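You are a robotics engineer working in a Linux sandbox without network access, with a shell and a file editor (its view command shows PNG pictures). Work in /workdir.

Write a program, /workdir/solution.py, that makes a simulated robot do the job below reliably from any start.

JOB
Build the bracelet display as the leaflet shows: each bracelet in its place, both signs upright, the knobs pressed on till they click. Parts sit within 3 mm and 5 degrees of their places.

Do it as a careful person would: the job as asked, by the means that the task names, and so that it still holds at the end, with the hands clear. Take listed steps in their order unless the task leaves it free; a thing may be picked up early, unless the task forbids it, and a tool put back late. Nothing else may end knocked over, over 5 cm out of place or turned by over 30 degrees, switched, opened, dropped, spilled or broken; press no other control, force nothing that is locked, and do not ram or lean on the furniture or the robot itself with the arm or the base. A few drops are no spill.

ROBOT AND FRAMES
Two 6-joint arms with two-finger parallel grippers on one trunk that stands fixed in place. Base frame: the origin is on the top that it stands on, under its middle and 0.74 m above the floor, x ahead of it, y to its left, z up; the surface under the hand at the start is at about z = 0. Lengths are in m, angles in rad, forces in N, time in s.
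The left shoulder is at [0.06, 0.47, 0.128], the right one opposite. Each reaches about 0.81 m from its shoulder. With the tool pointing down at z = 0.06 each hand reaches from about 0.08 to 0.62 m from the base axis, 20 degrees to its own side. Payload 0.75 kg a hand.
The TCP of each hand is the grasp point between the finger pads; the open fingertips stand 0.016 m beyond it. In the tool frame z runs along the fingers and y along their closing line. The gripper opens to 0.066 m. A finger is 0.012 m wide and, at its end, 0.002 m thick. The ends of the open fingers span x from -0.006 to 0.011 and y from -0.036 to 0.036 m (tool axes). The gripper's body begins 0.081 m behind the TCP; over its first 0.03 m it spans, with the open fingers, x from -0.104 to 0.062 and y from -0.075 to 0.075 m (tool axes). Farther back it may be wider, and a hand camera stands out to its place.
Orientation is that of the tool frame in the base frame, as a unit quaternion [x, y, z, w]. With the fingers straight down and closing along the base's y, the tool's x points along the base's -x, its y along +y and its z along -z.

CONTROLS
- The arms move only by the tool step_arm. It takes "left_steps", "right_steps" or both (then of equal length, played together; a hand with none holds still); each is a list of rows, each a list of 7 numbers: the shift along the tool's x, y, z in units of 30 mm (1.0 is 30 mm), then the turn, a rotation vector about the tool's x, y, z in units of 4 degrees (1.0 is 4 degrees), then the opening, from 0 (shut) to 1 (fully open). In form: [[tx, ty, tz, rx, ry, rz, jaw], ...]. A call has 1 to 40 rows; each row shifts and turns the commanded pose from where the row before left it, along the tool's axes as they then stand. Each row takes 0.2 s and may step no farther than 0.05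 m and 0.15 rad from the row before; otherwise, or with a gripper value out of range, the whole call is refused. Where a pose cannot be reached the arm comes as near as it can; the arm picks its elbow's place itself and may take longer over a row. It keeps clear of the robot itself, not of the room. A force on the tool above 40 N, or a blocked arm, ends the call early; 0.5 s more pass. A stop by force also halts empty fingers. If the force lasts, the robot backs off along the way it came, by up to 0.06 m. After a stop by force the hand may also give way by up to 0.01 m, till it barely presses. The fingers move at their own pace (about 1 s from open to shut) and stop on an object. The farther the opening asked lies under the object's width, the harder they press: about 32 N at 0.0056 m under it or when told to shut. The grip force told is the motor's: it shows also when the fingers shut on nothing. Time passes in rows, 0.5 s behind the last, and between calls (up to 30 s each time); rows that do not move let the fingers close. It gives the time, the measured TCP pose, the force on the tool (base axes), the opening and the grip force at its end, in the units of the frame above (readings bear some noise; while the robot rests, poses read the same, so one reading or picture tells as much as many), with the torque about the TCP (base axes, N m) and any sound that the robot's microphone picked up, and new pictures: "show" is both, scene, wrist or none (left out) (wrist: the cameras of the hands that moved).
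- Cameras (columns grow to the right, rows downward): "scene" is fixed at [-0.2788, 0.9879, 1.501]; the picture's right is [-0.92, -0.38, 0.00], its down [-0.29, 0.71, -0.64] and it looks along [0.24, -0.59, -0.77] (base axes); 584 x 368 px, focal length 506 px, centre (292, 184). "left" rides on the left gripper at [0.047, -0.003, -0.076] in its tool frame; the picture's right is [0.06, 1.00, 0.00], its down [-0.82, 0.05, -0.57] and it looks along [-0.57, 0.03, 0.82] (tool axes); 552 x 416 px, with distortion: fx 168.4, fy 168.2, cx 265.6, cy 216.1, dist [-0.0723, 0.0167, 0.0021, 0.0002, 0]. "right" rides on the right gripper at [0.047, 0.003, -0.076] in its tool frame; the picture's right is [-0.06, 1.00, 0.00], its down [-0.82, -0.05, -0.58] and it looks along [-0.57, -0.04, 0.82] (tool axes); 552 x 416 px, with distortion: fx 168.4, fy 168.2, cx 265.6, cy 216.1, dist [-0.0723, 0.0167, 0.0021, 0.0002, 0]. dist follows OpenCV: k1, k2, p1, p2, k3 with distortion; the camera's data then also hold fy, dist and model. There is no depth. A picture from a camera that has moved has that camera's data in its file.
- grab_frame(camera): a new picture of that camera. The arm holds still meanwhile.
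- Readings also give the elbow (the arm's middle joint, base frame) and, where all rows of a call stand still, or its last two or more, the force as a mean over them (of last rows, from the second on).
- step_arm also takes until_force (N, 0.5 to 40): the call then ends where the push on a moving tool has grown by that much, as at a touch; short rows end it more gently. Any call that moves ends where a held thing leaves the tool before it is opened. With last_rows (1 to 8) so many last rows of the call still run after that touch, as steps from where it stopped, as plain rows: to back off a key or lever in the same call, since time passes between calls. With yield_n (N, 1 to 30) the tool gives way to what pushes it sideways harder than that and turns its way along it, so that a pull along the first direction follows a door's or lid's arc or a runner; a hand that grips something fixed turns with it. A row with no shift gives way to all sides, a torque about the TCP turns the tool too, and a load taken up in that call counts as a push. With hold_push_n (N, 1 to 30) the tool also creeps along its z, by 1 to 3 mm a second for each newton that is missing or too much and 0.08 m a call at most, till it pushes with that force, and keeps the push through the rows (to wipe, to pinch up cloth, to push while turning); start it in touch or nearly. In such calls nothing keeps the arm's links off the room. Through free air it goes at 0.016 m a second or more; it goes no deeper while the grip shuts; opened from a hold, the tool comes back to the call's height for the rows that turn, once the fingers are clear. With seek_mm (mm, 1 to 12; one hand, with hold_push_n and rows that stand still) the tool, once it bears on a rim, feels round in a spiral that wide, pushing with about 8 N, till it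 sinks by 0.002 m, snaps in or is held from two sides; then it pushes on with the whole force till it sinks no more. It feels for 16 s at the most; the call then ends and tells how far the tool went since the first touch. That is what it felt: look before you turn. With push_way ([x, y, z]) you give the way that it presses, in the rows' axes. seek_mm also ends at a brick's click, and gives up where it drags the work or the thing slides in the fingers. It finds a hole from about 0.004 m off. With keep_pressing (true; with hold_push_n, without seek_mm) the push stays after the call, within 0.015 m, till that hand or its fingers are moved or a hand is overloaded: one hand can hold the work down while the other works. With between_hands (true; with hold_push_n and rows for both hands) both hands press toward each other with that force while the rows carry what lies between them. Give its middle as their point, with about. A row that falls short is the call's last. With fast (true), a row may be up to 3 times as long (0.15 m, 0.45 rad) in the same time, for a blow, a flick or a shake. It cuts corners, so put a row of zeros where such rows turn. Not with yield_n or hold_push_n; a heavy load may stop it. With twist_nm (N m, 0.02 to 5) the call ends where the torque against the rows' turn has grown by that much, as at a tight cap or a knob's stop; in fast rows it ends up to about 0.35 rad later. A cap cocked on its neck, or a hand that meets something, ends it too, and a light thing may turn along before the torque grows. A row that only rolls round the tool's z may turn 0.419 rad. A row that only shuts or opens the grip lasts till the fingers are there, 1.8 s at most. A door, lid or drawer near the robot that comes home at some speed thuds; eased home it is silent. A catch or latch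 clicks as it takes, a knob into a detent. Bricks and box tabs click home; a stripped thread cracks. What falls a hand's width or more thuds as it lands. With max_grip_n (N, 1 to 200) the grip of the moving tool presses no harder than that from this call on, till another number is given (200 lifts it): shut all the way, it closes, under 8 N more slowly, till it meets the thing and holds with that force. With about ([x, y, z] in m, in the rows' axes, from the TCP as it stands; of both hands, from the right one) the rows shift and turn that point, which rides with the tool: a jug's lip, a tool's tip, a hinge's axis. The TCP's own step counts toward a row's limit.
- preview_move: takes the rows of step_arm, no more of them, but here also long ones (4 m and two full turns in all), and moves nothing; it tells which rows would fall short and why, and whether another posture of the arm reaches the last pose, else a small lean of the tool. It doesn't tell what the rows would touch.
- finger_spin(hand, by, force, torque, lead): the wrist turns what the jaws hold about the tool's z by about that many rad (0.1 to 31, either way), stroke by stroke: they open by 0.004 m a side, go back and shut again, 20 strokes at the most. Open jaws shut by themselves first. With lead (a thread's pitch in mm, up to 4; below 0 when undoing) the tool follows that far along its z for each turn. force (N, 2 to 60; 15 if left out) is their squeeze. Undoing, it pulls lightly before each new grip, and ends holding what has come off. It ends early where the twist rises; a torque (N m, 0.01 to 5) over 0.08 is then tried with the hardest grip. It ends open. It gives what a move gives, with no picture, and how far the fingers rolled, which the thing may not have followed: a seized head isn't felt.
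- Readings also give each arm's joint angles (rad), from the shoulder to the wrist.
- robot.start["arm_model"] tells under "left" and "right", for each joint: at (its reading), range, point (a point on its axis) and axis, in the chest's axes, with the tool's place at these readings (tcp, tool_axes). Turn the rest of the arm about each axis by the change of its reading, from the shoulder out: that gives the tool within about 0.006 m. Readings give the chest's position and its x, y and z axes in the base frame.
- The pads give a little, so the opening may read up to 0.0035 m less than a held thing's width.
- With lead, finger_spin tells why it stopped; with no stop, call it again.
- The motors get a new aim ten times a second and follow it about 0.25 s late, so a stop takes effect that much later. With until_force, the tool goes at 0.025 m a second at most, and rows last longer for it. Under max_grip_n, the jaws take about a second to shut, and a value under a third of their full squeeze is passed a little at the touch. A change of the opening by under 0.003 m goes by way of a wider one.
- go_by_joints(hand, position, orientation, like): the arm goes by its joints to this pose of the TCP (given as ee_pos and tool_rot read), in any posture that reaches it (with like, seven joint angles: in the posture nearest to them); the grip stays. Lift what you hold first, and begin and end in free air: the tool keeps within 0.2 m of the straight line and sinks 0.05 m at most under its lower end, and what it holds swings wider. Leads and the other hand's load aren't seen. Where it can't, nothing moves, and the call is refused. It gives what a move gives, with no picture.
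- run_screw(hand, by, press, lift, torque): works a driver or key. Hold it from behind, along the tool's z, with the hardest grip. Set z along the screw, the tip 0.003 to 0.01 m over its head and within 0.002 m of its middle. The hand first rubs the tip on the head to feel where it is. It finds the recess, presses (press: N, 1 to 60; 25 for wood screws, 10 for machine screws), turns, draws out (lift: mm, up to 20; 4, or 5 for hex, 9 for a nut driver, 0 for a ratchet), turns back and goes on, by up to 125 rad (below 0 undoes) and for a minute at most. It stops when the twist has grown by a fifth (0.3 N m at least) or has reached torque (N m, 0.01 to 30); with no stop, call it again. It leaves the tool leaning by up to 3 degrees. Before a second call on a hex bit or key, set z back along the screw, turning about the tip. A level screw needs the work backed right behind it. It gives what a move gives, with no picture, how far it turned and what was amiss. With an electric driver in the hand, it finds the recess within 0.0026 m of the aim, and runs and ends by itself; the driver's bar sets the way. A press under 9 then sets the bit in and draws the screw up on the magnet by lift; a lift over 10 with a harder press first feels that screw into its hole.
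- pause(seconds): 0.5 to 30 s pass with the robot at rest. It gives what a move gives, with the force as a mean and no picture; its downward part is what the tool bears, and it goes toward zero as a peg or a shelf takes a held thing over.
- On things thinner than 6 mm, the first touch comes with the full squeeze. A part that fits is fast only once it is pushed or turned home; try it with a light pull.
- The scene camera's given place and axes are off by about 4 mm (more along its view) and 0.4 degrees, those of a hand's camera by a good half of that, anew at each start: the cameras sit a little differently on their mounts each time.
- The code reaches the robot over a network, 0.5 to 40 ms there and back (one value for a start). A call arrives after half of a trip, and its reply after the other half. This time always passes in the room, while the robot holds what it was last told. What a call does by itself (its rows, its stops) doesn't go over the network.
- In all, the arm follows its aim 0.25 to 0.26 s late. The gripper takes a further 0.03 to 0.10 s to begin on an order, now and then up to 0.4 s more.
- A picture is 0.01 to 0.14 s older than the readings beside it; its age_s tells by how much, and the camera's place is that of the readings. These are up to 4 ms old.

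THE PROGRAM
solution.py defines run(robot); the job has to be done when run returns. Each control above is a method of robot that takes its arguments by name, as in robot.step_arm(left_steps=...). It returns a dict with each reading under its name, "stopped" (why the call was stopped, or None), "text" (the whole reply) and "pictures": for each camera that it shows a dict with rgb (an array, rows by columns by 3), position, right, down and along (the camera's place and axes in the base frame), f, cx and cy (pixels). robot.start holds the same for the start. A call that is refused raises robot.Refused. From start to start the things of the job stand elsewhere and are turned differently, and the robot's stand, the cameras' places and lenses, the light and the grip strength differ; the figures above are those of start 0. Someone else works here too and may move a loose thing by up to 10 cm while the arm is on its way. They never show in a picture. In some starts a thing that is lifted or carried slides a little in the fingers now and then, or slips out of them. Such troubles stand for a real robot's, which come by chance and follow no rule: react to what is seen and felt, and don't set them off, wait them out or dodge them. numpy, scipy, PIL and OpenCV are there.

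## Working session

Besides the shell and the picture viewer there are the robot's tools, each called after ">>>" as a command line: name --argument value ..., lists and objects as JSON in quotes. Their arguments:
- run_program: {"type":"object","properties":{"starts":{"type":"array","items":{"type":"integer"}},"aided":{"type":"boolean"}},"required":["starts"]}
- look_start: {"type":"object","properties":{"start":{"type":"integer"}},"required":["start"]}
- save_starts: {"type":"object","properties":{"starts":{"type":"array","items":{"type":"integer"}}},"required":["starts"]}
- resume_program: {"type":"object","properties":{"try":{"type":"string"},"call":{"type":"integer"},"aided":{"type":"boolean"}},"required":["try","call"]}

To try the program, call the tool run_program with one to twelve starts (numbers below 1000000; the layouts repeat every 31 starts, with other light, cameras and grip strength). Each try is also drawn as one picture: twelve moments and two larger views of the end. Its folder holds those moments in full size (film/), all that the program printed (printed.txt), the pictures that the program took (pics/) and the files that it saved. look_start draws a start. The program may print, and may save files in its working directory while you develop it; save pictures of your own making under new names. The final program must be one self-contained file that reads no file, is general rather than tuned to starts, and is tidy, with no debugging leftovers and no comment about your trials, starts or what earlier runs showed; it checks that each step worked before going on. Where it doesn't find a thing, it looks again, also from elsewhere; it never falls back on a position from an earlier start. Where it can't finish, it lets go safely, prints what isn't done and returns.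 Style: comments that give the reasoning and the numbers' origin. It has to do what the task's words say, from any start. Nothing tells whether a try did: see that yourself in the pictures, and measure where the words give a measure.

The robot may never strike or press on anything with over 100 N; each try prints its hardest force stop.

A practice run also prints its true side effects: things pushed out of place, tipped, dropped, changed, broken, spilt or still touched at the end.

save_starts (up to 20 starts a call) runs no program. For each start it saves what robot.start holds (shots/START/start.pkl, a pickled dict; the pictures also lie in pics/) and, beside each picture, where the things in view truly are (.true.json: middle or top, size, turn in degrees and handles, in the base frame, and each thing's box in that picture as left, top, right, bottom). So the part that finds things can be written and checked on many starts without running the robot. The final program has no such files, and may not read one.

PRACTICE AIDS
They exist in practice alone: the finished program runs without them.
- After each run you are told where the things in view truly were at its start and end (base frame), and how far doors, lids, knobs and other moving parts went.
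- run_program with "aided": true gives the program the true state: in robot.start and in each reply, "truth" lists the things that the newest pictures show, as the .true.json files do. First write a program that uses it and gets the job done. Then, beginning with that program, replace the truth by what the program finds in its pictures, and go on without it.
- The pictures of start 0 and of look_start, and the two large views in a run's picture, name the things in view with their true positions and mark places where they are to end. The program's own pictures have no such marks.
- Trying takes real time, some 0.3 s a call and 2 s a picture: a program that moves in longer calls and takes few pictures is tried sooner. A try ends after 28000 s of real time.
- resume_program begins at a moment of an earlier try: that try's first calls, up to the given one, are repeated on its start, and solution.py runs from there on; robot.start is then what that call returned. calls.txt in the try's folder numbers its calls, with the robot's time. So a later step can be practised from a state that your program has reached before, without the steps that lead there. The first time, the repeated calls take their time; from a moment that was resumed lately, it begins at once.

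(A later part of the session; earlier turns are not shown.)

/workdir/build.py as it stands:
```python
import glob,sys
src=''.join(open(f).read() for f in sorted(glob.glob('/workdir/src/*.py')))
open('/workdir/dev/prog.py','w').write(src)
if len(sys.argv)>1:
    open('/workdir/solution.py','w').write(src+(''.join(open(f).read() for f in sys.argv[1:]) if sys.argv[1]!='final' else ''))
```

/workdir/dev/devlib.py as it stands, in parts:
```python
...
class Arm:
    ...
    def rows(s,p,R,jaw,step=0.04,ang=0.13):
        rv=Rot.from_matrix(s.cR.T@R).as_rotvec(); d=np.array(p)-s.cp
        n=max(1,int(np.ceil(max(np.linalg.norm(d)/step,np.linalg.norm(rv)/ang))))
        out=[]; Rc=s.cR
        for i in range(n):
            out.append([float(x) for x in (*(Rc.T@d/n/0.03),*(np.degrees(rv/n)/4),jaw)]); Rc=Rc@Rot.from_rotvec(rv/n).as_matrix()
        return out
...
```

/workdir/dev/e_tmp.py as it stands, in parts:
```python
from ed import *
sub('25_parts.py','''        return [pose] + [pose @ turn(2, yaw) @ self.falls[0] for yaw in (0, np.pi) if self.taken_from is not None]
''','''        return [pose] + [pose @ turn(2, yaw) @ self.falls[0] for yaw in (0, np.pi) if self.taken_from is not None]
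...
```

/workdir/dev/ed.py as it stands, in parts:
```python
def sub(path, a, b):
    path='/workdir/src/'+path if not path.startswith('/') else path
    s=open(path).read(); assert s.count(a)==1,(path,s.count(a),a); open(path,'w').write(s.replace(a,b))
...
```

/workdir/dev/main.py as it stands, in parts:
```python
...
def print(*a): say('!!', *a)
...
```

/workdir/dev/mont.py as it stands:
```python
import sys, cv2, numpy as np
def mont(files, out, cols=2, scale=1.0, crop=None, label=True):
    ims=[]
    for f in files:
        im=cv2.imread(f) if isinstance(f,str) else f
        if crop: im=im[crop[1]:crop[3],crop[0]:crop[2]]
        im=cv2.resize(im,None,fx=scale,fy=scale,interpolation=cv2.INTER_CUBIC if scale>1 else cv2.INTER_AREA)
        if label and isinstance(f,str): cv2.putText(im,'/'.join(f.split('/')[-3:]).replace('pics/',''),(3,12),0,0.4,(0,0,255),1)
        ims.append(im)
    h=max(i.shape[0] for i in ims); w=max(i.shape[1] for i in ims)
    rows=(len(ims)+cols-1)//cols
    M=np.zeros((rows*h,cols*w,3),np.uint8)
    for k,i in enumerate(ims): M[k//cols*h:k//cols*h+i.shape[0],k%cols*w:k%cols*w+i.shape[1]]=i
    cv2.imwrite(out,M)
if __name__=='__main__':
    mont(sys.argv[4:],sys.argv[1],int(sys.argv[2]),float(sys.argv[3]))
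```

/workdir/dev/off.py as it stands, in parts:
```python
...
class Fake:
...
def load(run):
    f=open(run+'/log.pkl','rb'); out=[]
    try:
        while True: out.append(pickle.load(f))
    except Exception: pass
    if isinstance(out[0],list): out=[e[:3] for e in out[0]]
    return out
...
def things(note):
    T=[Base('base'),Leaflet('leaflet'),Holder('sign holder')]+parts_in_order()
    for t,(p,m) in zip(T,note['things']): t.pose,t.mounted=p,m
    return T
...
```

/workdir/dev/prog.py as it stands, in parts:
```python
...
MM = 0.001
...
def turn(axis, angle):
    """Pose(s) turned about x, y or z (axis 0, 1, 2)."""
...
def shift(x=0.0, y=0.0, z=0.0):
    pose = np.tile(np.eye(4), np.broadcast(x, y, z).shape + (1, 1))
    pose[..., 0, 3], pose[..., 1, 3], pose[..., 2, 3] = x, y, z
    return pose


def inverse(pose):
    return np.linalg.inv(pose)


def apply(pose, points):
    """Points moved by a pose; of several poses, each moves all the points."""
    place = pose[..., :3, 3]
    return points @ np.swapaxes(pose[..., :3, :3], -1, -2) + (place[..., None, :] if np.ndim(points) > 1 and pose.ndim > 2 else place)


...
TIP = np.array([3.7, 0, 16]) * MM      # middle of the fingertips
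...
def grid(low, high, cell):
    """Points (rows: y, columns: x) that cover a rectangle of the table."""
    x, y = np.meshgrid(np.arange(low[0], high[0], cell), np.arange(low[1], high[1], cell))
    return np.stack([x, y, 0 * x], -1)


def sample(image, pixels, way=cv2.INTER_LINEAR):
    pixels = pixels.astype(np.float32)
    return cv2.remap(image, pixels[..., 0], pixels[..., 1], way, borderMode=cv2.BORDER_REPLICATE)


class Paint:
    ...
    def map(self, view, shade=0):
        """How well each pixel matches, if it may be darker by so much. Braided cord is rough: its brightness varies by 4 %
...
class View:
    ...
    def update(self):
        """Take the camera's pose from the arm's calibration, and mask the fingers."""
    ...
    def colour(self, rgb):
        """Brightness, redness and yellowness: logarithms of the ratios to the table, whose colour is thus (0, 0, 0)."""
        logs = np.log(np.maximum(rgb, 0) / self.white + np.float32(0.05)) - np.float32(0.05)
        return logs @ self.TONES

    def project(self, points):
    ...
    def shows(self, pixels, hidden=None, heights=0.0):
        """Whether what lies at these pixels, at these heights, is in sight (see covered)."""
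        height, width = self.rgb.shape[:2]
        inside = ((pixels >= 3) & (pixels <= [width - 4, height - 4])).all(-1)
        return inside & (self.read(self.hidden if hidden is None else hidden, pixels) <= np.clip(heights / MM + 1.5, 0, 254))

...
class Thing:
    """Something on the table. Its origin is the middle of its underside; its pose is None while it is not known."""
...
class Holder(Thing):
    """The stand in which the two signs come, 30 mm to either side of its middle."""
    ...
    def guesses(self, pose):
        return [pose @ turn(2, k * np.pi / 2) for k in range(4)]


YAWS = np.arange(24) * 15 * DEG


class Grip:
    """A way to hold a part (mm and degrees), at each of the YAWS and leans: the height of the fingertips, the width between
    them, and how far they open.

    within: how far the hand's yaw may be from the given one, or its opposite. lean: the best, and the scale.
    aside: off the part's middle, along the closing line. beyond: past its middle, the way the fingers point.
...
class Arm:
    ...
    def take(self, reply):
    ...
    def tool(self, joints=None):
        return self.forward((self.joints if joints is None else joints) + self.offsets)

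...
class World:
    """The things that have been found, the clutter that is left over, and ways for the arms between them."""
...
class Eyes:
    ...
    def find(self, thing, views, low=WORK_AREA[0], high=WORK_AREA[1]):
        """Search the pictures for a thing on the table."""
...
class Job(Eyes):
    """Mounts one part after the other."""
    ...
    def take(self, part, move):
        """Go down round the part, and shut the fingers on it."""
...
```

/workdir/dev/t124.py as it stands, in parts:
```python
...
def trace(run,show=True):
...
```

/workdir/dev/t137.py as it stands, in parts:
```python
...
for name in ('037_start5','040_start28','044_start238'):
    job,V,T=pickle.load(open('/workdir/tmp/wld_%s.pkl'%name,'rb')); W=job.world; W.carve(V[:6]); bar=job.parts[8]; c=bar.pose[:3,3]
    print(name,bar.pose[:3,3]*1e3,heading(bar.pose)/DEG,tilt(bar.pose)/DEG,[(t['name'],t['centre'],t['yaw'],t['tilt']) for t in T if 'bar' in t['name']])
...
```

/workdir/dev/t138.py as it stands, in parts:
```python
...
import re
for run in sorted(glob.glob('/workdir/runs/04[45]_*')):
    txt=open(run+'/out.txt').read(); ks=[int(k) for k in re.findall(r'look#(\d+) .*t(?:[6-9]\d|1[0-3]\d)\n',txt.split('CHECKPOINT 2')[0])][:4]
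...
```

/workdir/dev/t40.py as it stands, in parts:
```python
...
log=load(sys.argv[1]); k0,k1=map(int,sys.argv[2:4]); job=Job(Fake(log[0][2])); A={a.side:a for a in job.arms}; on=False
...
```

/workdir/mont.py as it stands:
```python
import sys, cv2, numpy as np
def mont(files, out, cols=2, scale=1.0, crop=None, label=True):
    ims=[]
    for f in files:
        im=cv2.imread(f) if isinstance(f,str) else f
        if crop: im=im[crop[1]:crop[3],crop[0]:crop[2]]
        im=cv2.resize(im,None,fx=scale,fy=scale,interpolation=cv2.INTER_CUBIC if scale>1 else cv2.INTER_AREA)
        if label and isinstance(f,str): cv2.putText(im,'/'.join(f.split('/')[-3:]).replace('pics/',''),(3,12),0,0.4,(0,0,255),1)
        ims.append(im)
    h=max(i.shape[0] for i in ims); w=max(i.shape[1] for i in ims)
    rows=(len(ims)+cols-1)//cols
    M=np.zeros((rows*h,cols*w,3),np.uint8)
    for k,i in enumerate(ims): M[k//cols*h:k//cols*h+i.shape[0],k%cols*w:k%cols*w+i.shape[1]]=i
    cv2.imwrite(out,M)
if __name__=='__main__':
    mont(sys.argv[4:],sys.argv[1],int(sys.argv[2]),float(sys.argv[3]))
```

>>> run_program --starts '[251,253,258]' --aided true

```text
start 251: the program ran to its end; ended at 92 s after 46 calls; force stops 0; side effects: none; picture: runs/048_start251/film.png
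truly, at the start (base frame, m): display base middle [0.329, -0.089, 0.022], turned -84.0 degrees; display roll middle [0.222, 0.217, 0.049], turned -112.0 degrees; display roll middle [0.396, -0.26, 0.049], turned -112.0 degrees; purple bracelet middle [0.331, -0.434, 0.009], turned -174.0 degrees; teal bracelet middle [0.078, 0.119, 0.009], turned -17.0 degrees; pink bracelet middle [0.052, -0.219, 0.009], turned -169.0 degrees; yellow bracelet middle [0.422, 0.236, 0.009], turned 167.0 degrees; white bracelet middle [0.184, 0.094, 0.009], turned -127.0 degrees; grey bracelet middle [0.21, -0.285, 0.009], turned 164.0 degrees; top bar middle [0.153, -0.136, 0.022], turned -169.0 degrees; header sign middle [0.239, -0.398, 0.035], turned -66.0 degrees; price sign middle [0.185, -0.423, 0.03], turned -66.0 degrees; brass knob middle [0.1, 0.024, 0.011], turned -13.0 degrees; brass knob middle [0.143, 0.004, 0.011], turned 83.0 degrees; leaflet middle [0.581, -0.116, 0.133], turned -89.0 degrees; bar rest middle [0.164, -0.091, 0.006], turned -92.0 degrees
truly, at the end (base frame, m): display base middle [0.329, -0.089, 0.022], turned -84.0 degrees; display roll middle [0.222, 0.217, 0.049], turned -112.0 degrees; display roll middle [0.396, -0.26, 0.049], turned -112.0 degrees; purple bracelet middle [0.331, -0.434, 0.009], turned -174.0 degrees; teal bracelet middle [0.078, 0.119, 0.009], turned -17.0 degrees; pink bracelet middle [0.052, -0.219, 0.009], turned -169.0 degrees; yellow bracelet middle [0.422, 0.236, 0.009], turned 167.0 degrees; white bracelet middle [0.184, 0.094, 0.009], turned -127.0 degrees; grey bracelet middle [0.21, -0.285, 0.009], turned 164.0 degrees; top bar middle [0.153, -0.136, 0.022], turned -169.0 degrees; header sign middle [0.239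, -0.398, 0.035], turned -66.0 degrees; price sign middle [0.185, -0.423, 0.03], turned -66.0 degrees; brass knob middle [0.1, 0.024, 0.011], turned -13.0 degrees; brass knob middle [0.143, 0.004, 0.011], turned 83.0 degrees; cord hook middle [0.34, 0.475, 0.029], turned -90.0 degrees; cord hook middle [0.34, 0.425, 0.029], turned -90.0 degrees

start 253: the program ran to its end; ended at 221 s after 163 calls; force stops 0; side effects: none; picture: runs/048_start253/film.png
truly, at the start (base frame, m): display base middle [0.299, -0.08, 0.022], turned -92.0 degrees; display roll middle [0.491, 0.248, 0.049], turned 133.0 degrees; display roll middle [0.416, -0.114, 0.049], turned 60.0 degrees; purple bracelet middle [0.031, -0.245, 0.009], turned 112.0 degrees; teal bracelet middle [0.161, -0.195, 0.009], turned -133.0 degrees; pink bracelet middle [0.349, -0.329, 0.009], turned -142.0 degrees; yellow bracelet middle [0.386, 0.15, 0.009], turned 24.0 degrees; white bracelet middle [0.137, 0.075, 0.009], turned 112.0 degrees; grey bracelet middle [0.382, -0.463, 0.009], turned -118.0 degrees; top bar middle [0.111, 0.211, 0.01], turned 41.0 degrees; header sign middle [0.233, -0.345, 0.035], turned -99.0 degrees; price sign middle [0.174, -0.335, 0.03], turned -99.0 degrees; brass knob middle [0.081, -0.01, 0.011], turned -74.0 degrees; brass knob middle [0.409, -0.045, 0.011], turned 46.0 degrees; hand crank middle [0.354, 0.32, 0.031], turned -180.0 degrees; bar rest middle [0.16, -0.08, 0.006], turned -90.0 degrees
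truly, at the end (base frame, m): display base middle [0.299, -0.08, 0.022], turned -92.0 degrees; display roll middle [0.315, -0.019, 0.071], turned 81.0 degrees; display roll middle [0.311, -0.142, 0.071], turned 75.0 degrees; purple bracelet middle [0.031, -0.245, 0.009], turned 112.0 degrees; teal bracelet middle [0.161, -0.195, 0.009], turned -133.0 degrees; pink bracelet middle [0.349, -0.329, 0.009], turned -142.0 degrees; yellow bracelet middle [0.386, 0.15, 0.009], turned 24.0 degrees; white bracelet middle [0.137, 0.075, 0.009], turned 112.0 degrees; grey bracelet middle [0.382, -0.463, 0.009], turned -118.0 degrees; top bar middle [0.313, -0.081, 0.11], turned -92.0 degrees; header sign middle [0.233, -0.345, 0.035], turned -99.0 degrees; price sign middle [0.174, -0.335, 0.03], turned -99.0 degrees; brass knob middle [0.081, -0.01, 0.011], turned -74.0 degrees; brass knob middle [0.409, -0.045, 0.011], turned 46.0 degrees; cord hook middle [0.34, 0.425, 0.029], turned -90.0 degrees; cord hook middle [0.34, 0.475, 0.029], turned -90.0 degrees

start 258: the program ran to its end; ended at 231 s after 182 calls; force stops 0; side effects: none; picture: runs/048_start258/film.png
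truly, at the start (base frame, m): display base middle [0.393, -0.067, 0.022], turned 1.0 degrees; display roll middle [0.467, 0.248, 0.049], turned -164.0 degrees; display roll middle [0.446, -0.357, 0.049], turned -96.0 degrees; purple bracelet middle [0.088, -0.33, 0.009], turned 113.0 degrees; teal bracelet middle [0.203, 0.084, 0.009], turned -43.0 degrees; pink bracelet middle [0.376, -0.207, 0.009], turned -46.0 degrees; yellow bracelet middle [0.467, 0.096, 0.009], turned -96.0 degrees; white bracelet middle [0.357, 0.101, 0.009], turned -128.0 degrees; grey bracelet middle [0.364, -0.341, 0.009], turned -66.0 degrees; top bar middle [0.161, -0.102, 0.01], turned -91.0 degrees; header sign middle [0.268, -0.303, 0.035], turned -93.0 degrees; price sign middle [0.208, -0.3, 0.03], turned -93.0 degrees; brass knob middle [0.137, 0.257, 0.011], turned -119.0 degrees; brass knob middle [0.256, 0.179, 0.011], turned 55.0 degrees; hand crank middle [0.404, 0.32, 0.031], turned -180.0 degrees; bar rest middle [0.21, -0.08, 0.006], turned -90.0 degrees
truly, at the end (base frame, m): display base middle [0.393, -0.067, 0.022], turned 1.0 degrees; display roll middle [0.455, -0.052, 0.071], turned 96.0 degrees; display roll middle [0.331, -0.055, 0.071], turned 4.0 degrees; purple bracelet middle [0.088, -0.33, 0.009], turned 113.0 degrees; teal bracelet middle [0.203, 0.084, 0.009], turned -43.0 degrees; pink bracelet middle [0.376, -0.207, 0.009], turned -46.0 degrees; yellow bracelet middle [0.467, 0.096, 0.009], turned -96.0 degrees; white bracelet middle [0.357, 0.101, 0.009], turned -128.0 degrees; grey bracelet middle [0.364, -0.341, 0.009], turned -66.0 degrees; top bar middle [0.393, -0.053, 0.11], turned 1.0 degrees; header sign middle [0.268, -0.303, 0.035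], turned -93.0 degrees; price sign middle [0.208, -0.3, 0.03], turned -93.0 degrees; brass knob middle [0.137, 0.257, 0.011], turned -119.0 degrees; brass knob middle [0.256, 0.179, 0.011], turned 55.0 degrees; cover plate middle [0.26, 0.397, 0.013], turned -90.0 degrees; cord hook middle [0.39, 0.425, 0.029], turned -90.0 degrees
```

```bash
cd /workdir && cat runs/048_start253/out.txt runs/048_start258/out.txt | cut -c1-150 | grep -A14 '^top'; cat src/20_pictures.py; sed -n 80,120p dev/off.py; ls tmp/wld_* | wc -l; cat dev/t134.py
```

```text
top c124 l g0 y180 l-24 $2.5 
 look#17 0.93 [-0.8 -1.0 3.2][1.5 1.0 -0.3] T[3.8 2.1 -2.2]y0
 last#18 0.92 [0.1 0.2 0.2][0.0 0.0 -0.1]
 settle [0.8 -1.3 3.1]
 held#19 0.90 w11.7 [0.5 -0.4 0.5][0.7 -0.1 0.4]
 held#20 0.92  [-0.1 0.0 -0.0][0.1 0.1 0.1]
 held#21 0.77  [-0.2 0.0 0.1][-0.2 0.1 0.0] T[0.5 -0.2 -0.9]y-1
 base#22 0.97 [-0.6 -0.2 -0.6]
 feel 18 13 7 2
 release [-0.0 0.3 2.5]
 base#23 0.99/0.98 [-0.1 0.7 -0.2]
 look#24 0.75 [-0.1 -0.2 -0.3][0.1 0.0 0.0] T[0.1 -0.3 0.8]y-0
!! RESULT  268.9/-12/-7/0 head 276.3/-100/-7/0
!! RESULT  268.9/-12/-7/0 head 276.3/-100/-7/0
!! Not done: purple bracelet, teal bracelet, pink bracelet, yellow bracelet, white bracelet, grey bracelet, brass knob, brass knob, price sign, header
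--
top c143 r g0 y0 l0 $0.7 
 look#17 0.92 [0.0 0.4 1.2][-0.4 2.8 -0.1] T[0.5 -3.5 -1.6]y0
 last#18 0.88 [-0.0 -0.4 0.1][-0.0 -0.0 0.0]
 held#19 0.80 w12.2 [0.2 -0.3 -0.3][0.2 -0.4 0.2]
 held#20 0.97  [-0.1 0.0 -0.2][0.1 -0.1 0.1]
 held#21 0.70  [0.4 -0.4 -3.5][0.1 2.6 -0.5] T[0.3 -0.1 -5.4]y1t1
 base#22 1.00 [-0.2 -1.0 0.0]
 feel 17 15 o15 o10 5
 release [0.3 1.0 4.2]
 base#23 0.96/0.97 [-0.0 0.7 0.0]
 look#24 0.74 [1.1 -0.0 1.5][0.0 0.1 -0.1] T[-0.8 0.0 -1.0]y0
!! RESULT  264.7/-12/86/0 head 279.4/-100/86/0
!! RESULT  264.7/-12/86/0 head 279.4/-100/86/0
!! Not done: purple bracelet, teal bracelet, pink bracelet, yellow bracelet, white bracelet, grey bracelet, brass knob, brass knob, price sign, header
END t 231.1 cpu 12


# ------------------------------------------------------------------ pictures

WORK_AREA = np.array([[-0.08, -0.60], [0.68, 0.40]])      # the part of the table that the hands can reach


def grid(low, high, cell):
    """Points (rows: y, columns: x) that cover a rectangle of the table."""
    x, y = np.meshgrid(np.arange(low[0], high[0], cell), np.arange(low[1], high[1], cell))
    return np.stack([x, y, 0 * x], -1)


def sample(image, pixels, way=cv2.INTER_LINEAR):
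    pixels = pixels.astype(np.float32)
    return cv2.remap(image, pixels[..., 0], pixels[..., 1], way, borderMode=cv2.BORDER_REPLICATE)


class Paint:
    """Ranges of brightness, redness and yellowness (see View.colour); several ranges are alternatives."""

    SOFTNESS = np.float32([0.2, 0.05, 0.06])

    def __init__(self, *ranges, rough=False, fringe=0.2):
        """fringe: by so many pixels its edges may all seem to lie inside or outside of the true ones."""
        self.ranges, self.rough, self.fringe = np.float32(ranges), rough, fringe

    def match(self, colour, shade=0):
        best = 0
        for low, high in self.ranges.transpose(0, 2, 1):
            beyond = (colour - np.clip(colour, low - np.float32([shade, 0, 0]), high)) / self.SOFTNESS
            best = np.maximum(best, np.exp(-0.5 * (beyond ** 2).sum(-1)))
        return best

    def map(self, view, shade=0):
        """How well each pixel matches, if it may be darker by so much. Braided cord is rough: its brightness varies by 4 %
        or more, the table's by 1 %."""
        colour = view.colour(view.rgb)
        if not self.rough:
            return self.match(colour, shade)
        smooth = cv2.GaussianBlur(colour, (0, 0), 1.5)
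        roughness = cv2.GaussianBlur(np.abs(colour - smooth)[..., 0], (0, 0), 1.2)
        return self.match(smooth, shade) * np.clip(roughness / 0.02 - 0.75, 0, 1)


class View:
    """A hand camera's picture, with its lens and its camera's pose (x right, y down, z along the view)."""

    TONES = np.float32([[1 / 3, 1, 0.5], [1 / 3, -1, 0.5], [1 / 3, 0, -1]])      # brightness, redness and yellowness from RGB

    def __init__(self, picture, arm):
        self.rgb = np.asarray(picture["rgb"])
        self.focal = np.array([picture["f"], picture["fy"]])
        self.centre = np.array([picture["cx"], picture["cy"]])
        self.dist = np.array(picture["dist"], float)
        self.arm, self.joints, self.opening = arm, arm.joints.copy(), arm.opening
        self.update()
        # Most of the work area is bare table: its colour, out of the shadows, tells exposure and colour cast.
        pixels = self.project(grid(*WORK_AREA, 0.015).reshape(-1, 3))
        seen = self.read(self.rgb, pixels[self.shows(pixels)]).astype(np.float32)
        seen = seen[np.argsort(seen.sum(1))][len(seen) // 2:len(seen) * 9 // 10]
        self.white = np.median(seen, axis=0) if len(seen) else np.float32([200, 200, 200])

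    def update(self):
        """Take the camera's pose from the arm's calibration, and mask the fingers."""
        self.tool = self.arm.tool(self.joints)
        self.pose = self.tool @ self.arm.mount
        self.hidden = 255 * cv2.dilate(self.mask(fingers(self.opening), self.tool), np.ones((5, 5), np.uint8))
        self.hidden[-30:] = 255      # the palm may show along the lower border
        self.covers = {}
        return self

    def colour(self, rgb):
        """Brightness, redness and yellowness: logarithms of the ratios to the table, whose colour is thus (0, 0, 0)."""
        logs = np.log(np.maximum(rgb, 0) / self.white + np.float32(0.05)) - np.float32(0.05)
        return logs @ self.TONES

    def project(self, points):
        p = (points - self.pose[:3, 3]) @ self.pose[:3, :3]
        # Points far outside the picture, or behind the camera, are held at three focal lengths.
        z = np.maximum(p[..., 2], np.hypot(p[..., 0], p[..., 1]) / 3 + 1e-9)
        x, y = p[..., 0] / z, p[..., 1] / z
        r2 = x * x + y * y
        k1, k2, p1, p2, k3 = self.dist
        a = 1 + r2 * (k1 + r2 * (k2 + r2 * k3))
        return np.stack([x * a + 2 * p1 * x * y + p2 * (r2 + 2 * x * x),
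                         y * a + 2 * p2 * x * y + p1 * (r2 + 2 * y * y)], -1) * self.focal + self.centre

    def read(self, image, pixels):
        height, width = self.rgb.shape[:2]
        at = np.clip(np.rint(pixels).astype(int), 0, [width - 1, height - 1])
        return image[at[..., 1], at[..., 0]]

    def shows(self, pixels, hidden=None, heights=0.0):
        """Whether what lies at these pixels, at these heights, is in sight (see covered)."""
        height, width = self.rgb.shape[:2]
        inside = ((pixels >= 3) & (pixels <= [width - 4, height - 4])).all(-1)
        return inside & (self.read(self.hidden if hidden is None else hidden, pixels) <= np.clip(heights / MM + 1.5, 0, 254))

    def rims(self, pieces, pose, spacing):
        """For each piece, points round its silhouette, so many pixels apart, and the rim's direction there."""
        eye = apply(inverse(pose), self.pose[:3, 3])
        for piece in pieces:
            rays = unit(piece - eye)
            x, y, z = ahead = unit(rays.sum(0))
            across = np.array([[-z, 0, x], [x * y, -x * x - z * z, y * z]])
            plane = np.float32(rays @ across.T / np.maximum(rays @ ahead, 1e-3)[:, None])
            corners = cv2.convexHull(plane, returnPoints=False)[:, 0]
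            if cv2.contourArea(plane[corners], oriented=True) < 0:
                corners = corners[::-1]
            corners = np.append(corners, corners[0])
            arc = np.cumsum(np.append(0, np.linalg.norm(np.diff(rays[corners], axis=0), axis=1) + 1e-9))
            count = max(8, int(arc[-1] * self.focal[0] / spacing))
            at = (np.arange(count) + 0.5) * arc[-1] / count
            edge = np.searchsorted(arc, at) - 1
            along = np.diff(piece[corners], axis=0)[edge]
            points = piece[corners[edge]] + along * ((at - arc[edge]) / np.diff(arc)[edge])[:, None]
            yield apply(pose, points), unit(along) @ pose[:3, :3].T

    def polygons(self, rims):
        """The rims in the picture, in eighths of a pixel; of those behind the camera, nothing."""
        points = np.vstack(rims)
        ends = np.cumsum([len(rim) for rim in rims])[:-1]
        ahead = (points - self.pose[:3, 3]) @ self.pose[:3, 2] > 0
        pixels = np.rint(self.project(points) * 8).astype(np.int32)
        return [polygon for polygon, shown in zip(np.split(pixels, ends), np.split(ahead, ends)) if shown.any()]

    def filled(self, polygons, values=itertools.repeat(1)):
        mask = np.zeros(self.rgb.shape[:2], np.uint8)
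        for polygon, value in zip(polygons, values):
            cv2.fillPoly(mask, [polygon], value, shift=3)
        return mask

    def mask(self, pieces, pose):
        return self.filled(self.polygons([points for points, _ in self.rims(pieces, pose, 1.5)]))

    def covered(self, others):
        """For each pixel, below what height (mm) the fingers or these things may hide what is there: the camera looks down."""
        for thing in others:
            if self.covers.get(thing, [None])[0] is not thing.pose:
                tops = [int(min(apply(thing.pose, piece)[:, 2].max() / MM, 255)) for piece in thing.hull()]
                rims = [points for points, _ in self.rims(thing.hull(), thing.pose, 2)]
                self.covers[thing] = thing.pose, [(polygon, top) for rim, top in zip(rims, tops) for polygon in self.polygons([rim])]
        covers = sorted((cover for thing in others for cover in self.covers[thing][1]), key=lambda cover: cover[1])
        heights = self.filled([polygon for polygon, _ in covers], [top for _, top in covers])
        return np.maximum(self.hidden, cv2.dilate(heights, np.ones((5, 5), np.uint8)))

    def normals(self, points, along):
        pixels = self.project(points)
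        return pixels, unit(self.project(points + 1e-4 * along) - pixels)[:, ::-1] * [1, -1]

    def outline(self, pieces, pose, hidden):
        """Points 3 pixels apart on the outline of all pieces together: in space, in the picture, and the outward normals."""
        rims, along = zip(*self.rims(pieces, pose, 1))
        points = np.vstack(rims)[::3]
        pixels, normals = self.normals(points, np.vstack(along)[::3])
        keep = self.shows(pixels, hidden, points[:, 2])
        if len(pieces) > 1:
            keep &= self.read(self.filled(self.polygons(rims)), pixels + 1.8 * normals) == 0
        return points[keep], pixels[keep], normals[keep]

    def edges(self, pixels, normals, reach, paint):
        """Along each normal, the best edge within the reach (pixels) with the paint on its inner side; and how good it is, 0 to 1.

        Next to a thing its shadow may be as dark as it is. But a shadow has no hue and fades slowly; so hue counts threefold, and
        of the change over 2 pixels (the blur's width), only what it has beyond the change before and behind.
        """
        steps = np.arange(-reach - 3, reach + 3.1, 0.5)
        values = sample(self.rgb.astype(np.float32), pixels[:, None] + steps[:, None] * normals[:, None], cv2.INTER_CUBIC)
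        tones = values / self.white @ (self.TONES * np.float32([1, 3, 3]))
        change = tones[:, 4:] - tones[:, :-4]
        slope = np.linalg.norm(change[:, 3:-3], axis=2)
        peak = (slope[:, 1:-1] >= slope[:, 2:]) & (slope[:, 1:-1] > slope[:, :-2])
        contrast = np.linalg.norm(change[:, 4:-4] - (change[:, :-8] + change[:, 8:]) / 2, axis=2) / (tones[:, 6:-6, 0] + 0.2)
        match = paint.match(self.colour(values))
        merit = peak * contrast / (contrast + 0.1) * (0.15 + 0.85 * match[:, 2:-10]) * (1 - 0.6 * match[:, 10:-2])
        steps = steps[6:-6]
        best = np.argmax(merit * (1 - 0.4 * np.abs(steps) / reach), axis=1)
        rows = np.arange(len(pixels))
        before, at, after = (slope[rows, best + k] for k in range(3))
        offset = steps[best] + np.clip(0.25 * (before - after) / np.minimum(before - 2 * at + after, -1e-6), -0.5, 0.5)
        return pixels + offset[:, None] * normals, merit[rows, best]


class Fit:
    """Moves a thing until its outline lies on the edges in the pictures.

    spread: how far it may shift along and turn about the axes of frame (standard deviations). reach: how far off it may be at
    first, in pixels. others: things that may hide it. riders: those of them that stand on it, and whose outlines count too.
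    """

    def __init__(self, thing, pose, views, spread, reach, frame=None, others=(), riders=()):
        self.first, self.frame = pose, shift(*pose[:3, 3]) if frame is None else frame
        self.faces = [(view, view.covered([other for other in others if other is not owner]),
                       [apply(place, piece) for piece in pieces], paint)
                      for owner, place in [(thing, np.eye(4))] + [(rider, rider.place) for rider in riders]
                      for pieces, paint in owner.faces for view in views]
        self.step, self.prior = np.zeros(7), np.diag(np.array([*spread, thing.paint.fringe]) ** -2)
        self.pose, self.information, self.shown, self.support = pose, self.prior, 0, 0.0
        while reach > 3:
            self.improve(int(reach))
            reach *= 0.6
        self.improve(3)
        self.improve(2)

    def at(self, step):
        return self.frame @ nudged(np.eye(4), step) @ inverse(self.frame) @ self.first

    def improve(self, reach):
        rows = []
        around = [self.at(self.step[:6] + 1e-5 * e) @ inverse(self.pose) for e in np.eye(6)]
        for view, hidden, pieces, paint in self.faces:
            points, pixels, normals = view.outline(pieces, self.pose, hidden)
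            if len(points):
                found, merit = view.edges(pixels + self.step[6] * normals, normals, reach, paint)
                slopes = ((view.project(apply(np.array(around), points)) - pixels) * normals).sum(-1).T / 1e-5
                rows.append(np.c_[slopes, np.ones(len(points)), ((found - pixels) * normals).sum(1) - self.step[6],
                                  merit * view.shows(found, hidden, points[:, 2])])
        if not rows:
            return
        rows = np.vstack(rows)
        slopes, gaps, trust = rows[:, :7], rows[:, 7], np.clip(rows[:, 8] / 0.4, 0, 1) ** 2
        change = np.zeros(7)
        for scale in np.geomspace(reach / 2, max(0.4, reach / 6), 8):      # far points count less and less
            weights = trust / (1 + ((gaps - slopes @ change) / scale) ** 2) / (1.2 * scale) ** 2
            self.information = slopes.T @ (weights[:, None] * slopes) + self.prior
            change = np.linalg.solve(self.information, slopes.T @ (weights * gaps) - self.prior @ self.step)
        self.step = self.step + change
        self.pose = self.at(self.step[:6])
        self.shown = len(rows)
        self.support = np.mean((np.abs(gaps - slopes @ change) < 1) * np.sqrt(trust))      # the share of the outline that is borne out

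    def doubt(self):
        """The covariance of the pose."""
        return np.linalg.inv(self.information)[:6, :6]


def search(views, paint, stencils, yaws, low, high, others=(), count=3, level=0):
    """The best places on the table, or at this level over it, for a pattern of paint, as (score, pose) pairs.

    stencils: (height, inside, outside); the last two tell of x and y (mm) whether the paint should be there, or should not.
    """
    margin, cell = (0.15, 5 * MM) if len(yaws) > 1 else (0.051, 3 * MM)      # the small things are the round ones
    points = grid(np.subtract(low, margin), np.add(high, margin), cell) + level * UP
    matches = [paint.map(view) for view in views]
    hidden = [view.covered(others) for view in views]
    layers = []
    for height, _, _ in stencils:
        total, weight = np.zeros((2, *points.shape[:2]), np.float32)
        for view, match, covered in zip(views, matches, hidden):
            pixels = view.project(points + height * MM * UP)
            nearness = view.shows(pixels, covered, level + height * MM) * np.linalg.norm(points - view.pose[:3, 3], axis=-1) ** -6
            total += sample(match, pixels) * nearness
            weight += nearness
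        layers.append((total / (weight + 1e-6), np.float32(weight > 0)))
    half = int(margin / cell)
    around = grid([-half, -half], [half + 1, half + 1], 1) * cell / MM
    scores = np.zeros((len(yaws), *points.shape[:2]), np.float32)
    for score, yaw in zip(scores, yaws):
        x, y, _ = np.moveaxis(apply(turn(2, -yaw), around), -1, 0)
        for (_, inside, outside), (layer, seen) in zip(stencils, layers):
            for sign, kernel in ((1, np.float32(inside(x, y))), (-1, np.float32(outside(x, y)))):
                if kernel.any():      # what is out of sight counts for nothing, but two thirds in sight are enough
                    shown = np.maximum(cv2.filter2D(seen, -1, kernel), 0.65 * kernel.sum())
                    score += sign * cv2.filter2D(layer, -1, kernel) / shown / len(stencils)
    best = np.where(((points[..., :2] >= low) & (points[..., :2] <= high)).all(-1), scores.max(0), -1)
    places = []
    for _ in range(count):
        at = np.unravel_index(best.argmax(), best.shape)
        places.append((float(best[at]), flat(*points[at][:2], yaws[scores[:, at[0], at[1]].argmax()], level)))
        best[np.linalg.norm(points - points[at], axis=-1) < 0.02] = -1
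    return places
    V=[]
    for e in load(run):
        if e[0] in('note','refused'): continue
        r=e[2]
        if 'right_joint angles' in r and e[0]!='grab_frame':
            for a in job.arms: a.take(r)
        for a in job.arms:
            if a.side in r['pictures']: V.append(View(pic(r['pictures'][a.side]),a)); V[-1].truth=r.get('truth')
    return V
def cases(run):
    """{k: (note, views)} of a run with the wrapping harness"""
    log=load(run); rb=Fake(log[0][2]); arms={s:Arm(rb,s) for s in('right','left')}; raw=[]; out={}
    for e in log:
        if e[0]=='refused': continue
        if e[0]=='note':
            n=e[2]; A=arms[n['side']]; A.offsets,A.mount=n['offsets'],n['mount']; V=[]
            for p,j,o,t in raw[-n['n']:]:
                A.joints,A.opening=j,o; V.append(View(pic(p),A)); V[-1].truth=t['things'] if isinstance(t,dict) else t
            out[n['k']]=(n,V); continue
        r=e[2]
        if e[0]!='grab_frame': last=r
        for s,A in arms.items():
            if s in r['pictures']: A.take(last); raw.append((r['pictures'][s],A.joints,A.opening,r.get('truth')))
    return out
def things(note):
    T=[Base('base'),Leaflet('leaflet'),Holder('sign holder')]+parts_in_order()
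    for t,(p,m) in zip(T,note['things']): t.pose,t.mounted=p,m
    return T
def truerr(view,T,thing,pose):
    """truth - mine (mm), through the base"""
    b=[x for x in view.truth if x['name']=='display base']; ts=[x for x in view.truth if x['name']==thing.name]
    if not b or not ts: return np.full(3,np.nan)
    b=b[0]; M=T[0].pose@inverse(flat(b['centre'][0],b['centre'][1],(b['yaw']+90)*DEG))
    h=np.vstack(thing.hull()); c=apply(pose,(h.min(0)+h.max(0))/2)
    return min((apply(M,np.array(x['centre']))-c for x in ts),key=np.linalg.norm)*1e3
76
from off import *
import os
from multiprocessing import Pool
def rest_of(job,T):
    b=[t for t in T if t['name']=='display base'][0]; B=job.base.pose; M=B@inverse(flat(b['centre'][0],b['centre'][1],(b['yaw']+90)*DEG))
    return [M@flat(*t['centre'][:2],t['yaw']*DEG) for t in T if t['name']=='bar rest'],M
def one(path):
    job,V,T=pickle.load(open(path,'rb')); W=job.world; W.carve(V[:6]); R,M=rest_of(job,T)
    if not R: return os.path.basename(path),None
    size=[t for t in T if t['name']=='bar rest'][0]['size']; R=R[0]
    S=Solid(0,12,size[0]*1e3,size[1]*1e3); n=(S.distance(R,W.clutter.data)<.003).sum()
    job.parts[8].lose() if os.environ.get('NOBAR') else 0
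    d=[S.distance(R,np.r_[s,.008])-.039 for s in W.free_spots(job.parts[2])]
    return os.path.basename(path)[4:-4],n,len(W.clutter.data),min(d)*1e3,int(np.argmin(d)),size,len(d)
if __name__=='__main__':
    with Pool(2) as p: R=p.map(one,sorted(glob.glob('/workdir/tmp/wld_*.pkl')),1)
    R=[r for r in R if r[1] is not None]; print(R[0][5],len(R),'points on rest: median',np.median([r[1] for r in R]),'all',np.median([r[2] for r in R]),'spots',np.mean([r[6] for r in R]),min(r[6] for r in R))
    print('; '.join('%s n%d %.0fmm #%d'%(r[0],r[1],r[3],r[4]) for r in R if r[3]<3))
```

```bash
cd /workdir && cat dev/t133.py 2>/dev/null | head -30; grep -l 'wld_' dev/*.py
```

```text
from t127 import *
def build(path):
    job,start,seq=setup(path); count={}; C=job.calibration; views=[]; T={}
    for side,last,p,truth in seq:
        arm,=[a for a in job.arms if a.side==side]; arm.take(last); k=count[side]=count.get(side,0)+1
        for x in (truth['things'] if isinstance(truth,dict) else truth) or []: T[x['name'],round(x['centre'][0],2),round(x['centre'][1],2)]=x
        view=View(pic(p),arm)
        if k<=3: views.append(view)
        if k>3 or not C.pictures(arm): job.calibrate(arm,view)
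    C.review(job.base); C.review(job.base); job.base.pose=C.base(); views=[v.update() for v in views]
    for thing in sorted(job.world.things[1:],key=lambda t:isinstance(t,(Bracelet,Knob))):
        if not isinstance(thing,Sign): job.find(thing,views)
    allviews=views+[v.update() for v,e in C.evidence.items() if e[1] is not None and v not in views]
    job.robot=None; C.evidence={}
    for a in job.arms: a.robot=None; a.reply=None
    for v in allviews: v.covers={}
    pickle.dump((job,allviews,list(T.values())),open(path.replace('cal_','wld_'),'wb')); return 1
if __name__=='__main__':
    paths=[p for p in sorted(glob.glob('/workdir/tmp/cal_0*.pkl')) if '045_start230' not in p]
    with Pool(2) as p: print(sum(p.map(build,paths,1)))
dev/t133.py
dev/t134.py
dev/t135.py
dev/t136.py
dev/t137.py
```

```bash
cd /workdir/dev && cat > t140.py <<'E'
# holder's way round: supports of the four guesses, and the light/dark of the two signs
from off import *
import os
from multiprocessing import Pool
def world(path):
    if path.endswith('.pkl'): job,V,T=pickle.load(open(path,'rb')); return job,V[:6],T
    import t124
    keep={}; old=World.carve; World.carve=lambda s,v: keep.update(v=v) or old(s,v)
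    job,_=t124.trace(path,False); World.carve=old; T={}
    for e in load(path):
        if e[0] in('note','refused'): continue
        t=e[2].get('truth') or []; t=t['things'] if isinstance(t,dict) else t
        for x in t: T[x['name'],round(x['centre'][0],2),round(x['centre'][1],2)]=x
    job.robot=None; job.calibration.evidence={}; job.__dict__.pop('calibrate',None)
    for a in job.arms: a.robot=None; a.reply=None
    for v in keep['v']: v.covers={}
    pickle.dump((job,keep['v'],list(T.values())),open('/workdir/tmp/wld_%s.pkl'%os.path.basename(path),'wb'))
    return job,keep['v'],list(T.values())
def one(path):
    job,V,T=world(path); H=job.holder; log=[]; m=Thing.measure
    def meas(s,views,pose,*a):
        r=m(s,views,pose,*a); log.append((r[1],r[0],views)); return r
    for t in job.world.things[2:]: t.pose=None
    Holder.measure=meas; job.find(H,V); del Holder.measure
    h=[t for t in T if t['name']=='header sign'][0]; c=np.array(h['centre'])
    d=lambda p: np.linalg.norm(apply(p,np.array([0,.03,.035]))-c)*1e3
    right=[l for l in log if d(l[1])<18]; wrong=[l for l in log if d(l[1])>=18]
    return os.path.basename(path)[4:-4],d(H.pose),max([l[0] for l in right]+[0]),max(l[0] for l in wrong),len(log)
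if __name__=='__main__':
    if sys.argv[1:]:
        for r in sys.argv[1:]: print(one('/workdir/runs/'+r))
    else:
        with Pool(2) as p: R=p.map(one,sorted(glob.glob('/workdir/tmp/wld_*.pkl')),1)
        for r in sorted(R,key=lambda r:r[2]-r[3])[:22]: print('%s off %.0f right %.2f wrong %.2f n%d'%r)
        print(len(R),'median margin',np.median([r[2]-r[3] for r in R]))
E
time python3 t140.py 048_start251 048_start253 048_start258 && time python3 t140.py
```

```text
('star', np.float64(60.35484126698688), np.float64(0.8138309747148725), np.float64(0.8246118940453055), 12)
('star', np.float64(6.665863514378092), np.float64(0.8479764428470404), np.float64(0.6491039957285726), 12)
('star', np.float64(1.872798475052498), np.float64(0.8581034524332394), np.float64(0.6691734060266865), 12)
048_start251 off 60 right 0.81 wrong 0.82 n12
044_start230 off 6 right 0.70 wrong 0.66 n12
038_start6 off 4 right 0.83 wrong 0.78 n12
040_start151 off 7 right 0.84 wrong 0.76 n12
044_start232 off 5 right 0.89 wrong 0.81 n12
037_start13 off 5 right 0.87 wrong 0.78 n12
037_start8 off 4 right 0.73 wrong 0.65 n12
044_start244 off 7 right 0.87 wrong 0.77 n12
039_start3 off 4 right 0.89 wrong 0.78 n12
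037_start0 off 2 right 0.85 wrong 0.74 n12
039_start151 off 6 right 0.86 wrong 0.75 n12
037_start9 off 4 right 0.76 wrong 0.64 n12
039_start27 off 7 right 0.84 wrong 0.73 n12
039_start37 off 3 right 0.90 wrong 0.78 n12
033_start35 off 4 right 0.81 wrong 0.68 n8
033_start61 off 6 right 0.79 wrong 0.67 n12
039_start13 off 5 right 0.83 wrong 0.70 n12
038_start27 off 7 right 0.84 wrong 0.71 n12
037_start11 off 5 right 0.85 wrong 0.72 n12
038_start13 off 5 right 0.86 wrong 0.72 n12
045_start231 off 2 right 0.83 wrong 0.70 n12
042_start201 off 5 right 0.90 wrong 0.76 n12
79 median margin 0.17425648004943994/workdir/dev/t140.py:17: DeprecationWarning: Pickle, copy, and deepcopy support will be removed from itertools in Python 3.14.
  pickle.dump((job,keep['v'],list(T.values())),open('/workdir/tmp/wld_%s.pkl'%os.path.basename(path),'wb'))

real	0m23.479s
user	0m23.289s
sys	0m0.328s
/workdir/dev/t140.py:6: DeprecationWarning: Pickle, copy, and deepcopy support will be removed from itertools in Python 3.14.
  if path.endswith('.pkl'): job,V,T=pickle.load(open(path,'rb')); return job,V[:6],T
/workdir/dev/t140.py:6: DeprecationWarning: Pickle, copy, and deepcopy support will be removed from itertools in Python 3.14.
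  if path.endswith('.pkl'): job,V,T=pickle.load(open(path,'rb')); return job,V[:6],T

real	0m14.866s
user	0m28.189s
sys	0m0.723s
```

```bash
cd /workdir/dev && cat > t141.py <<'E'
from t140 import *
import warnings; warnings.simplefilter('ignore')
def contrast(views,pose):
    face=grid((-0.02,0.022),(0.021,0.046),4*MM)[...,[0,2,1]].reshape(-1,3)
    out=[]
    for v in views:
        px=v.project(apply(pose@shift(0,np.array([-30,30])*MM),face)); ok=v.shows(px).all(0)
        L=v.colour(sample(v.rgb,px))[...,0]; out.append((L[0]-L[1])[ok])
    out=np.concatenate(out); return out.mean() if len(out) else 0
def one(path):
    job,V,T=world(path); H=job.holder; log=[]; m=Thing.measure
    def meas(s,views,pose,*a):
        r=m(s,views,pose,*a); log.append((r[1],r[0],contrast(views,r[0]))); return r
    for t in job.world.things[2:]: t.pose=None
    Holder.measure=meas; job.find(H,V); del Holder.measure
    h=[t for t in T if t['name']=='header sign'][0]; c=np.array(h['centre'])
    d=lambda p: np.linalg.norm(apply(p,np.array([0,.03,.035]))-c)*1e3
    return [(os.path.basename(path)[4:-4],d(l[1]),l[0],l[2]) for l in log]
if __name__=='__main__':
    with Pool(2) as p: R=sum(p.map(one,sorted(glob.glob('/workdir/tmp/wld_*.pkl')),1),[])
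    A=np.array([r[1:] for r in R])
    for name,sel in (('right',A[:,0]<12),('near',(A[:,0]>=12)&(A[:,0]<30)),('90',(A[:,0]>=30)&(A[:,0]<52)),('180',A[:,0]>=52)):
        s=sel&(A[:,1]>.5); print(name,s.sum(),np.percentile(A[s,2],[0,5,50,95,100]) if s.any() else '')
E
python3 t141.py; sed -n 1,40p t40.py
```

```text
right 82 [0.36 0.49 1.   1.32 1.36]
near 1 [0.42 0.42 0.42 0.42 0.42]
90 86 [-0.59 -0.39 -0.03  0.31  0.37]
180 101 [-1.38 -1.31 -0.73 -0.22 -0.02]
from off import *
import sys
log=load(sys.argv[1]); k0,k1=map(int,sys.argv[2:4]); job=Job(Fake(log[0][2])); A={a.side:a for a in job.arms}; on=False
for e in log:
    if e[0]=='note':
        if e[2]['k']==k0: on=True; n=e[2]; a=A[n['side']]; a.offsets=n['offsets']; B=n['pose']; H=n['held']
        if e[2]['k']==k1: break
    elif on and e[0]=='step_arm':
        a.take(e[2]); rows=np.array(e[1][a.side+'_steps'])
        print(len(rows),rows[:,:3].sum(0)*30,(inverse(B)@a.tool()@H)[:3,3]*1e3,e[2][a.side+'_contact_force'],'w%.1f'%(a.opening*1e3),e[2].get('heard',''),'%.1f'%e[2]['t'])
```

```bash
cd /workdir/dev && cat ed.py && python3 - <<'E'
from ed import *
sub('25_parts', '''        return [pose @ turn(2, k * np.pi / 2) for k in range(4)]
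''', '''        return [pose @ turn(2, k * np.pi / 2) for k in range(4)]

    def measure(self, views, pose, others, reach, spreads=None):
        """Its outline is much the same every way round. But the header is darker than what shows over the other slot, by about 1."""
        pose, support = super().measure(views, pose, others, reach, spreads)
        face = grid(np.array([-20, 12]) * MM, np.array([21, 36]) * MM, 4 * MM)[..., [0, 2, 1]].reshape(-1, 3)
        faces = apply(pose @ np.array(list(self.SLOTS.values())), face)
        header, price = np.hstack([view.colour(sample(view.rgb, pixels))[:, view.shows(pixels).all(0), 0]
                                   for view in views for pixels in [view.project(faces)]] + [np.zeros((2, 1))]).mean(1)
        return pose, support - 0.3 * max(0.5 - (price - header), 0)
''')
E
cd /workdir && python3 build.py && cd dev && sed -i 's/m=Thing.measure$/m=Holder.measure/; s/job.find(H,V); del Holder.measure/job.find(H,V); Holder.measure=m/' t140.py && python3 -W ignore t140.py | (head -6; tail -1)
```

```text
def sub(path, a, b):
    path='/workdir/src/'+path if not path.startswith('/') else path
    s=open(path).read(); assert s.count(a)==1,(path,s.count(a),a); open(path,'w').write(s.replace(a,b))
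def cut(path, a, b, new):
    """replace from the start of a up to the start of b (None: the end)"""
    path='/workdir/src/'+path if not path.startswith('/') else path
    s=open(path).read(); i=s.index(a); j=len(s) if b is None else s.index(b,i); open(path,'w').write(s[:i]+new+s[j:])
048_start251 off 60 right 0.81 wrong 0.82 n12
044_start230 off 6 right 0.70 wrong 0.66 n12
038_start6 off 4 right 0.83 wrong 0.78 n12
040_start151 off 7 right 0.84 wrong 0.76 n12
044_start232 off 5 right 0.89 wrong 0.81 n12
037_start13 off 5 right 0.87 wrong 0.78 n12Traceback (most recent call last):
  File "<stdin>", line 2, in <module>
  File "/workdir/dev/ed.py", line 3, in sub
    s=open(path).read(); assert s.count(a)==1,(path,s.count(a),a); open(path,'w').write(s.replace(a,b))
      ~~~~^^^^^^
FileNotFoundError: [Errno 2] No such file or directory: '/workdir/src/25_parts'
```

```bash
cd /workdir/dev && cat > t142.py <<'E'
from off import *
log=load(sys.argv[1]); k0,k1=map(int,sys.argv[2:4]); job=Job(Fake(log[0][2])); A={a.side:a for a in job.arms}; on=False
for e in log:
    if e[0]=='note':
        if e[2]['k']==k0: on=True; n=e[2]; a=A[n['side']]; a.offsets=n['offsets']; B=n['pose']
        if e[2]['k']==k1: break
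    elif on and e[0]=='step_arm':
        a.take(e[2]); rows=np.array(e[1][a.side+'_steps'])
        print(len(rows),rows[:,:3].sum(0)*30,apply(inverse(B)@a.tool(),TIP)*1e3,e[2][a.side+'_contact_force'],'w%.1f'%(a.opening*1e3),e[2].get('heard',''),'%.1f'%e[2]['t'])
E
python3 t142.py ../runs/048_start253 17 20; cat ov.py | head -20
```

```text
2 [ 0.28 -1.75 -3.8 ] [-0.92 -0.42 43.37] [-0.9, 11.0, -1.5] w23.4  186.9
1 [-3.89 -0.34 21.15] [-0.97 -1.49 26.14] [-0.7, -2.6, 5.2] w23.4  187.7
1 [ 0.14 -0.07 -7.07] [ 0.75 -0.13 26.36] [1.1, 3.8, -4.2] w23.4  188.4
1 [-2.04  1.24  0.49] [-0.28  0.18 25.76] [0.9, 3.0, -0.4] w23.4  189.1
1 [1.49 0.57 0.07] [ 0.14 -0.18 26.01] [-1.6, 0.7, -0.9] w23.4  189.8
3 [-5.78 -1.8  22.71] [-0.16 -1.47 11.92] [-0.6, -1.0, 17.1] w23.6  191.1
1 [-0.91 -1.18  1.59] [-0.16 -1.56 11.76] [-0.6, -0.1, 23.6] w23.7  191.8
1 [-0.47 -0.6   1.51] [-0.13 -1.54 11.7 ] [-1.3, 0.3, 26.3] w23.6  192.5
1 [-0.48 -0.58  1.46] [-0.16 -1.56 11.56] [-1.3, -1.7, 31.8] w23.6  193.3
1 [-0.07 -0.16  0.9 ] [-0.16 -1.56 11.56] [1.4, -0.4, 36.0] w23.6  194.0
1 [0. 0. 0.] [-0.62 -2.45 11.51] [0.3, -1.6, 35.5] w11.7  195.1
5 [ 14.35   6.6  -55.27] [-0.72 -3.67 47.62] [0.1, 0.9, -9.4] w11.7  196.7
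# ov.py run cols scale x0 y0 w h(half-res px of first view; or 'a') ks... : montage of overlays
import sys,cv2,glob,numpy as np
run=sys.argv[1]; cols=int(sys.argv[2]); s=float(sys.argv[3]); ims=[]
for n in sys.argv[4:]:
    k,_,v=n.partition('.'); v=int(v or 0)
    f=glob.glob('/workdir/runs/%s/o%03d_*.jpg'%(run,int(k)))[0]; im=cv2.imread(f)[:660,1104*v+180:1104*v+940]; im=cv2.resize(im,None,fx=s,fy=s,interpolation=cv2.INTER_AREA if s<1 else cv2.INTER_CUBIC)
    cv2.putText(im,n,(3,16),0,.6,(0,0,255),2); ims.append(im)
while len(ims)%cols: ims.append(ims[0]*0)
cv2.imwrite('/workdir/tmp/a.png',np.vstack([np.hstack(ims[i:i+cols]) for i in range(0,len(ims),cols)]))
```

```bash
cd /workdir/dev && python3 - <<'E'
from ed import *
sub('25_parts.py', '''        return [pose @ turn(2, k * np.pi / 2) for k in range(4)]
''', '''        return [pose @ turn(2, k * np.pi / 2) for k in range(4)]

    def measure(self, views, pose, others, reach, spreads=None):
        """Its outline is much the same every way round. But the header is darker than what shows over the other slot, by about 1."""
        pose, support = super().measure(views, pose, others, reach, spreads)
        face = grid(np.array([-20, 12]) * MM, np.array([21, 36]) * MM, 4 * MM)[..., [0, 2, 1]].reshape(-1, 3)
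        faces = apply(pose @ np.array(list(self.SLOTS.values())), face)
        header, price = np.hstack([view.colour(sample(view.rgb, pixels))[:, view.shows(pixels).all(0), 0]
                                   for view in views for pixels in [view.project(faces)]] + [np.zeros((2, 1))]).mean(1)
        return pose, support - 0.3 * max(0.5 - (price - header), 0)
''')
E
cd /workdir && python3 build.py && cd dev && python3 -W ignore t140.py > /tmp/o.txt; head -6 /tmp/o.txt; tail -1 /tmp/o.txt
```

```text
045_start231 off 2 right 0.83 wrong 0.60 n12
048_start251 off 4 right 0.79 wrong 0.56 n12
045_start237 off 2 right 0.79 wrong 0.51 n12
045_start239 off 6 right 0.78 wrong 0.48 n12
037_start8 off 4 right 0.73 wrong 0.43 n12
042_start200 off 2 right 0.84 wrong 0.53 n12
79 median margin 0.4341151999370687
```

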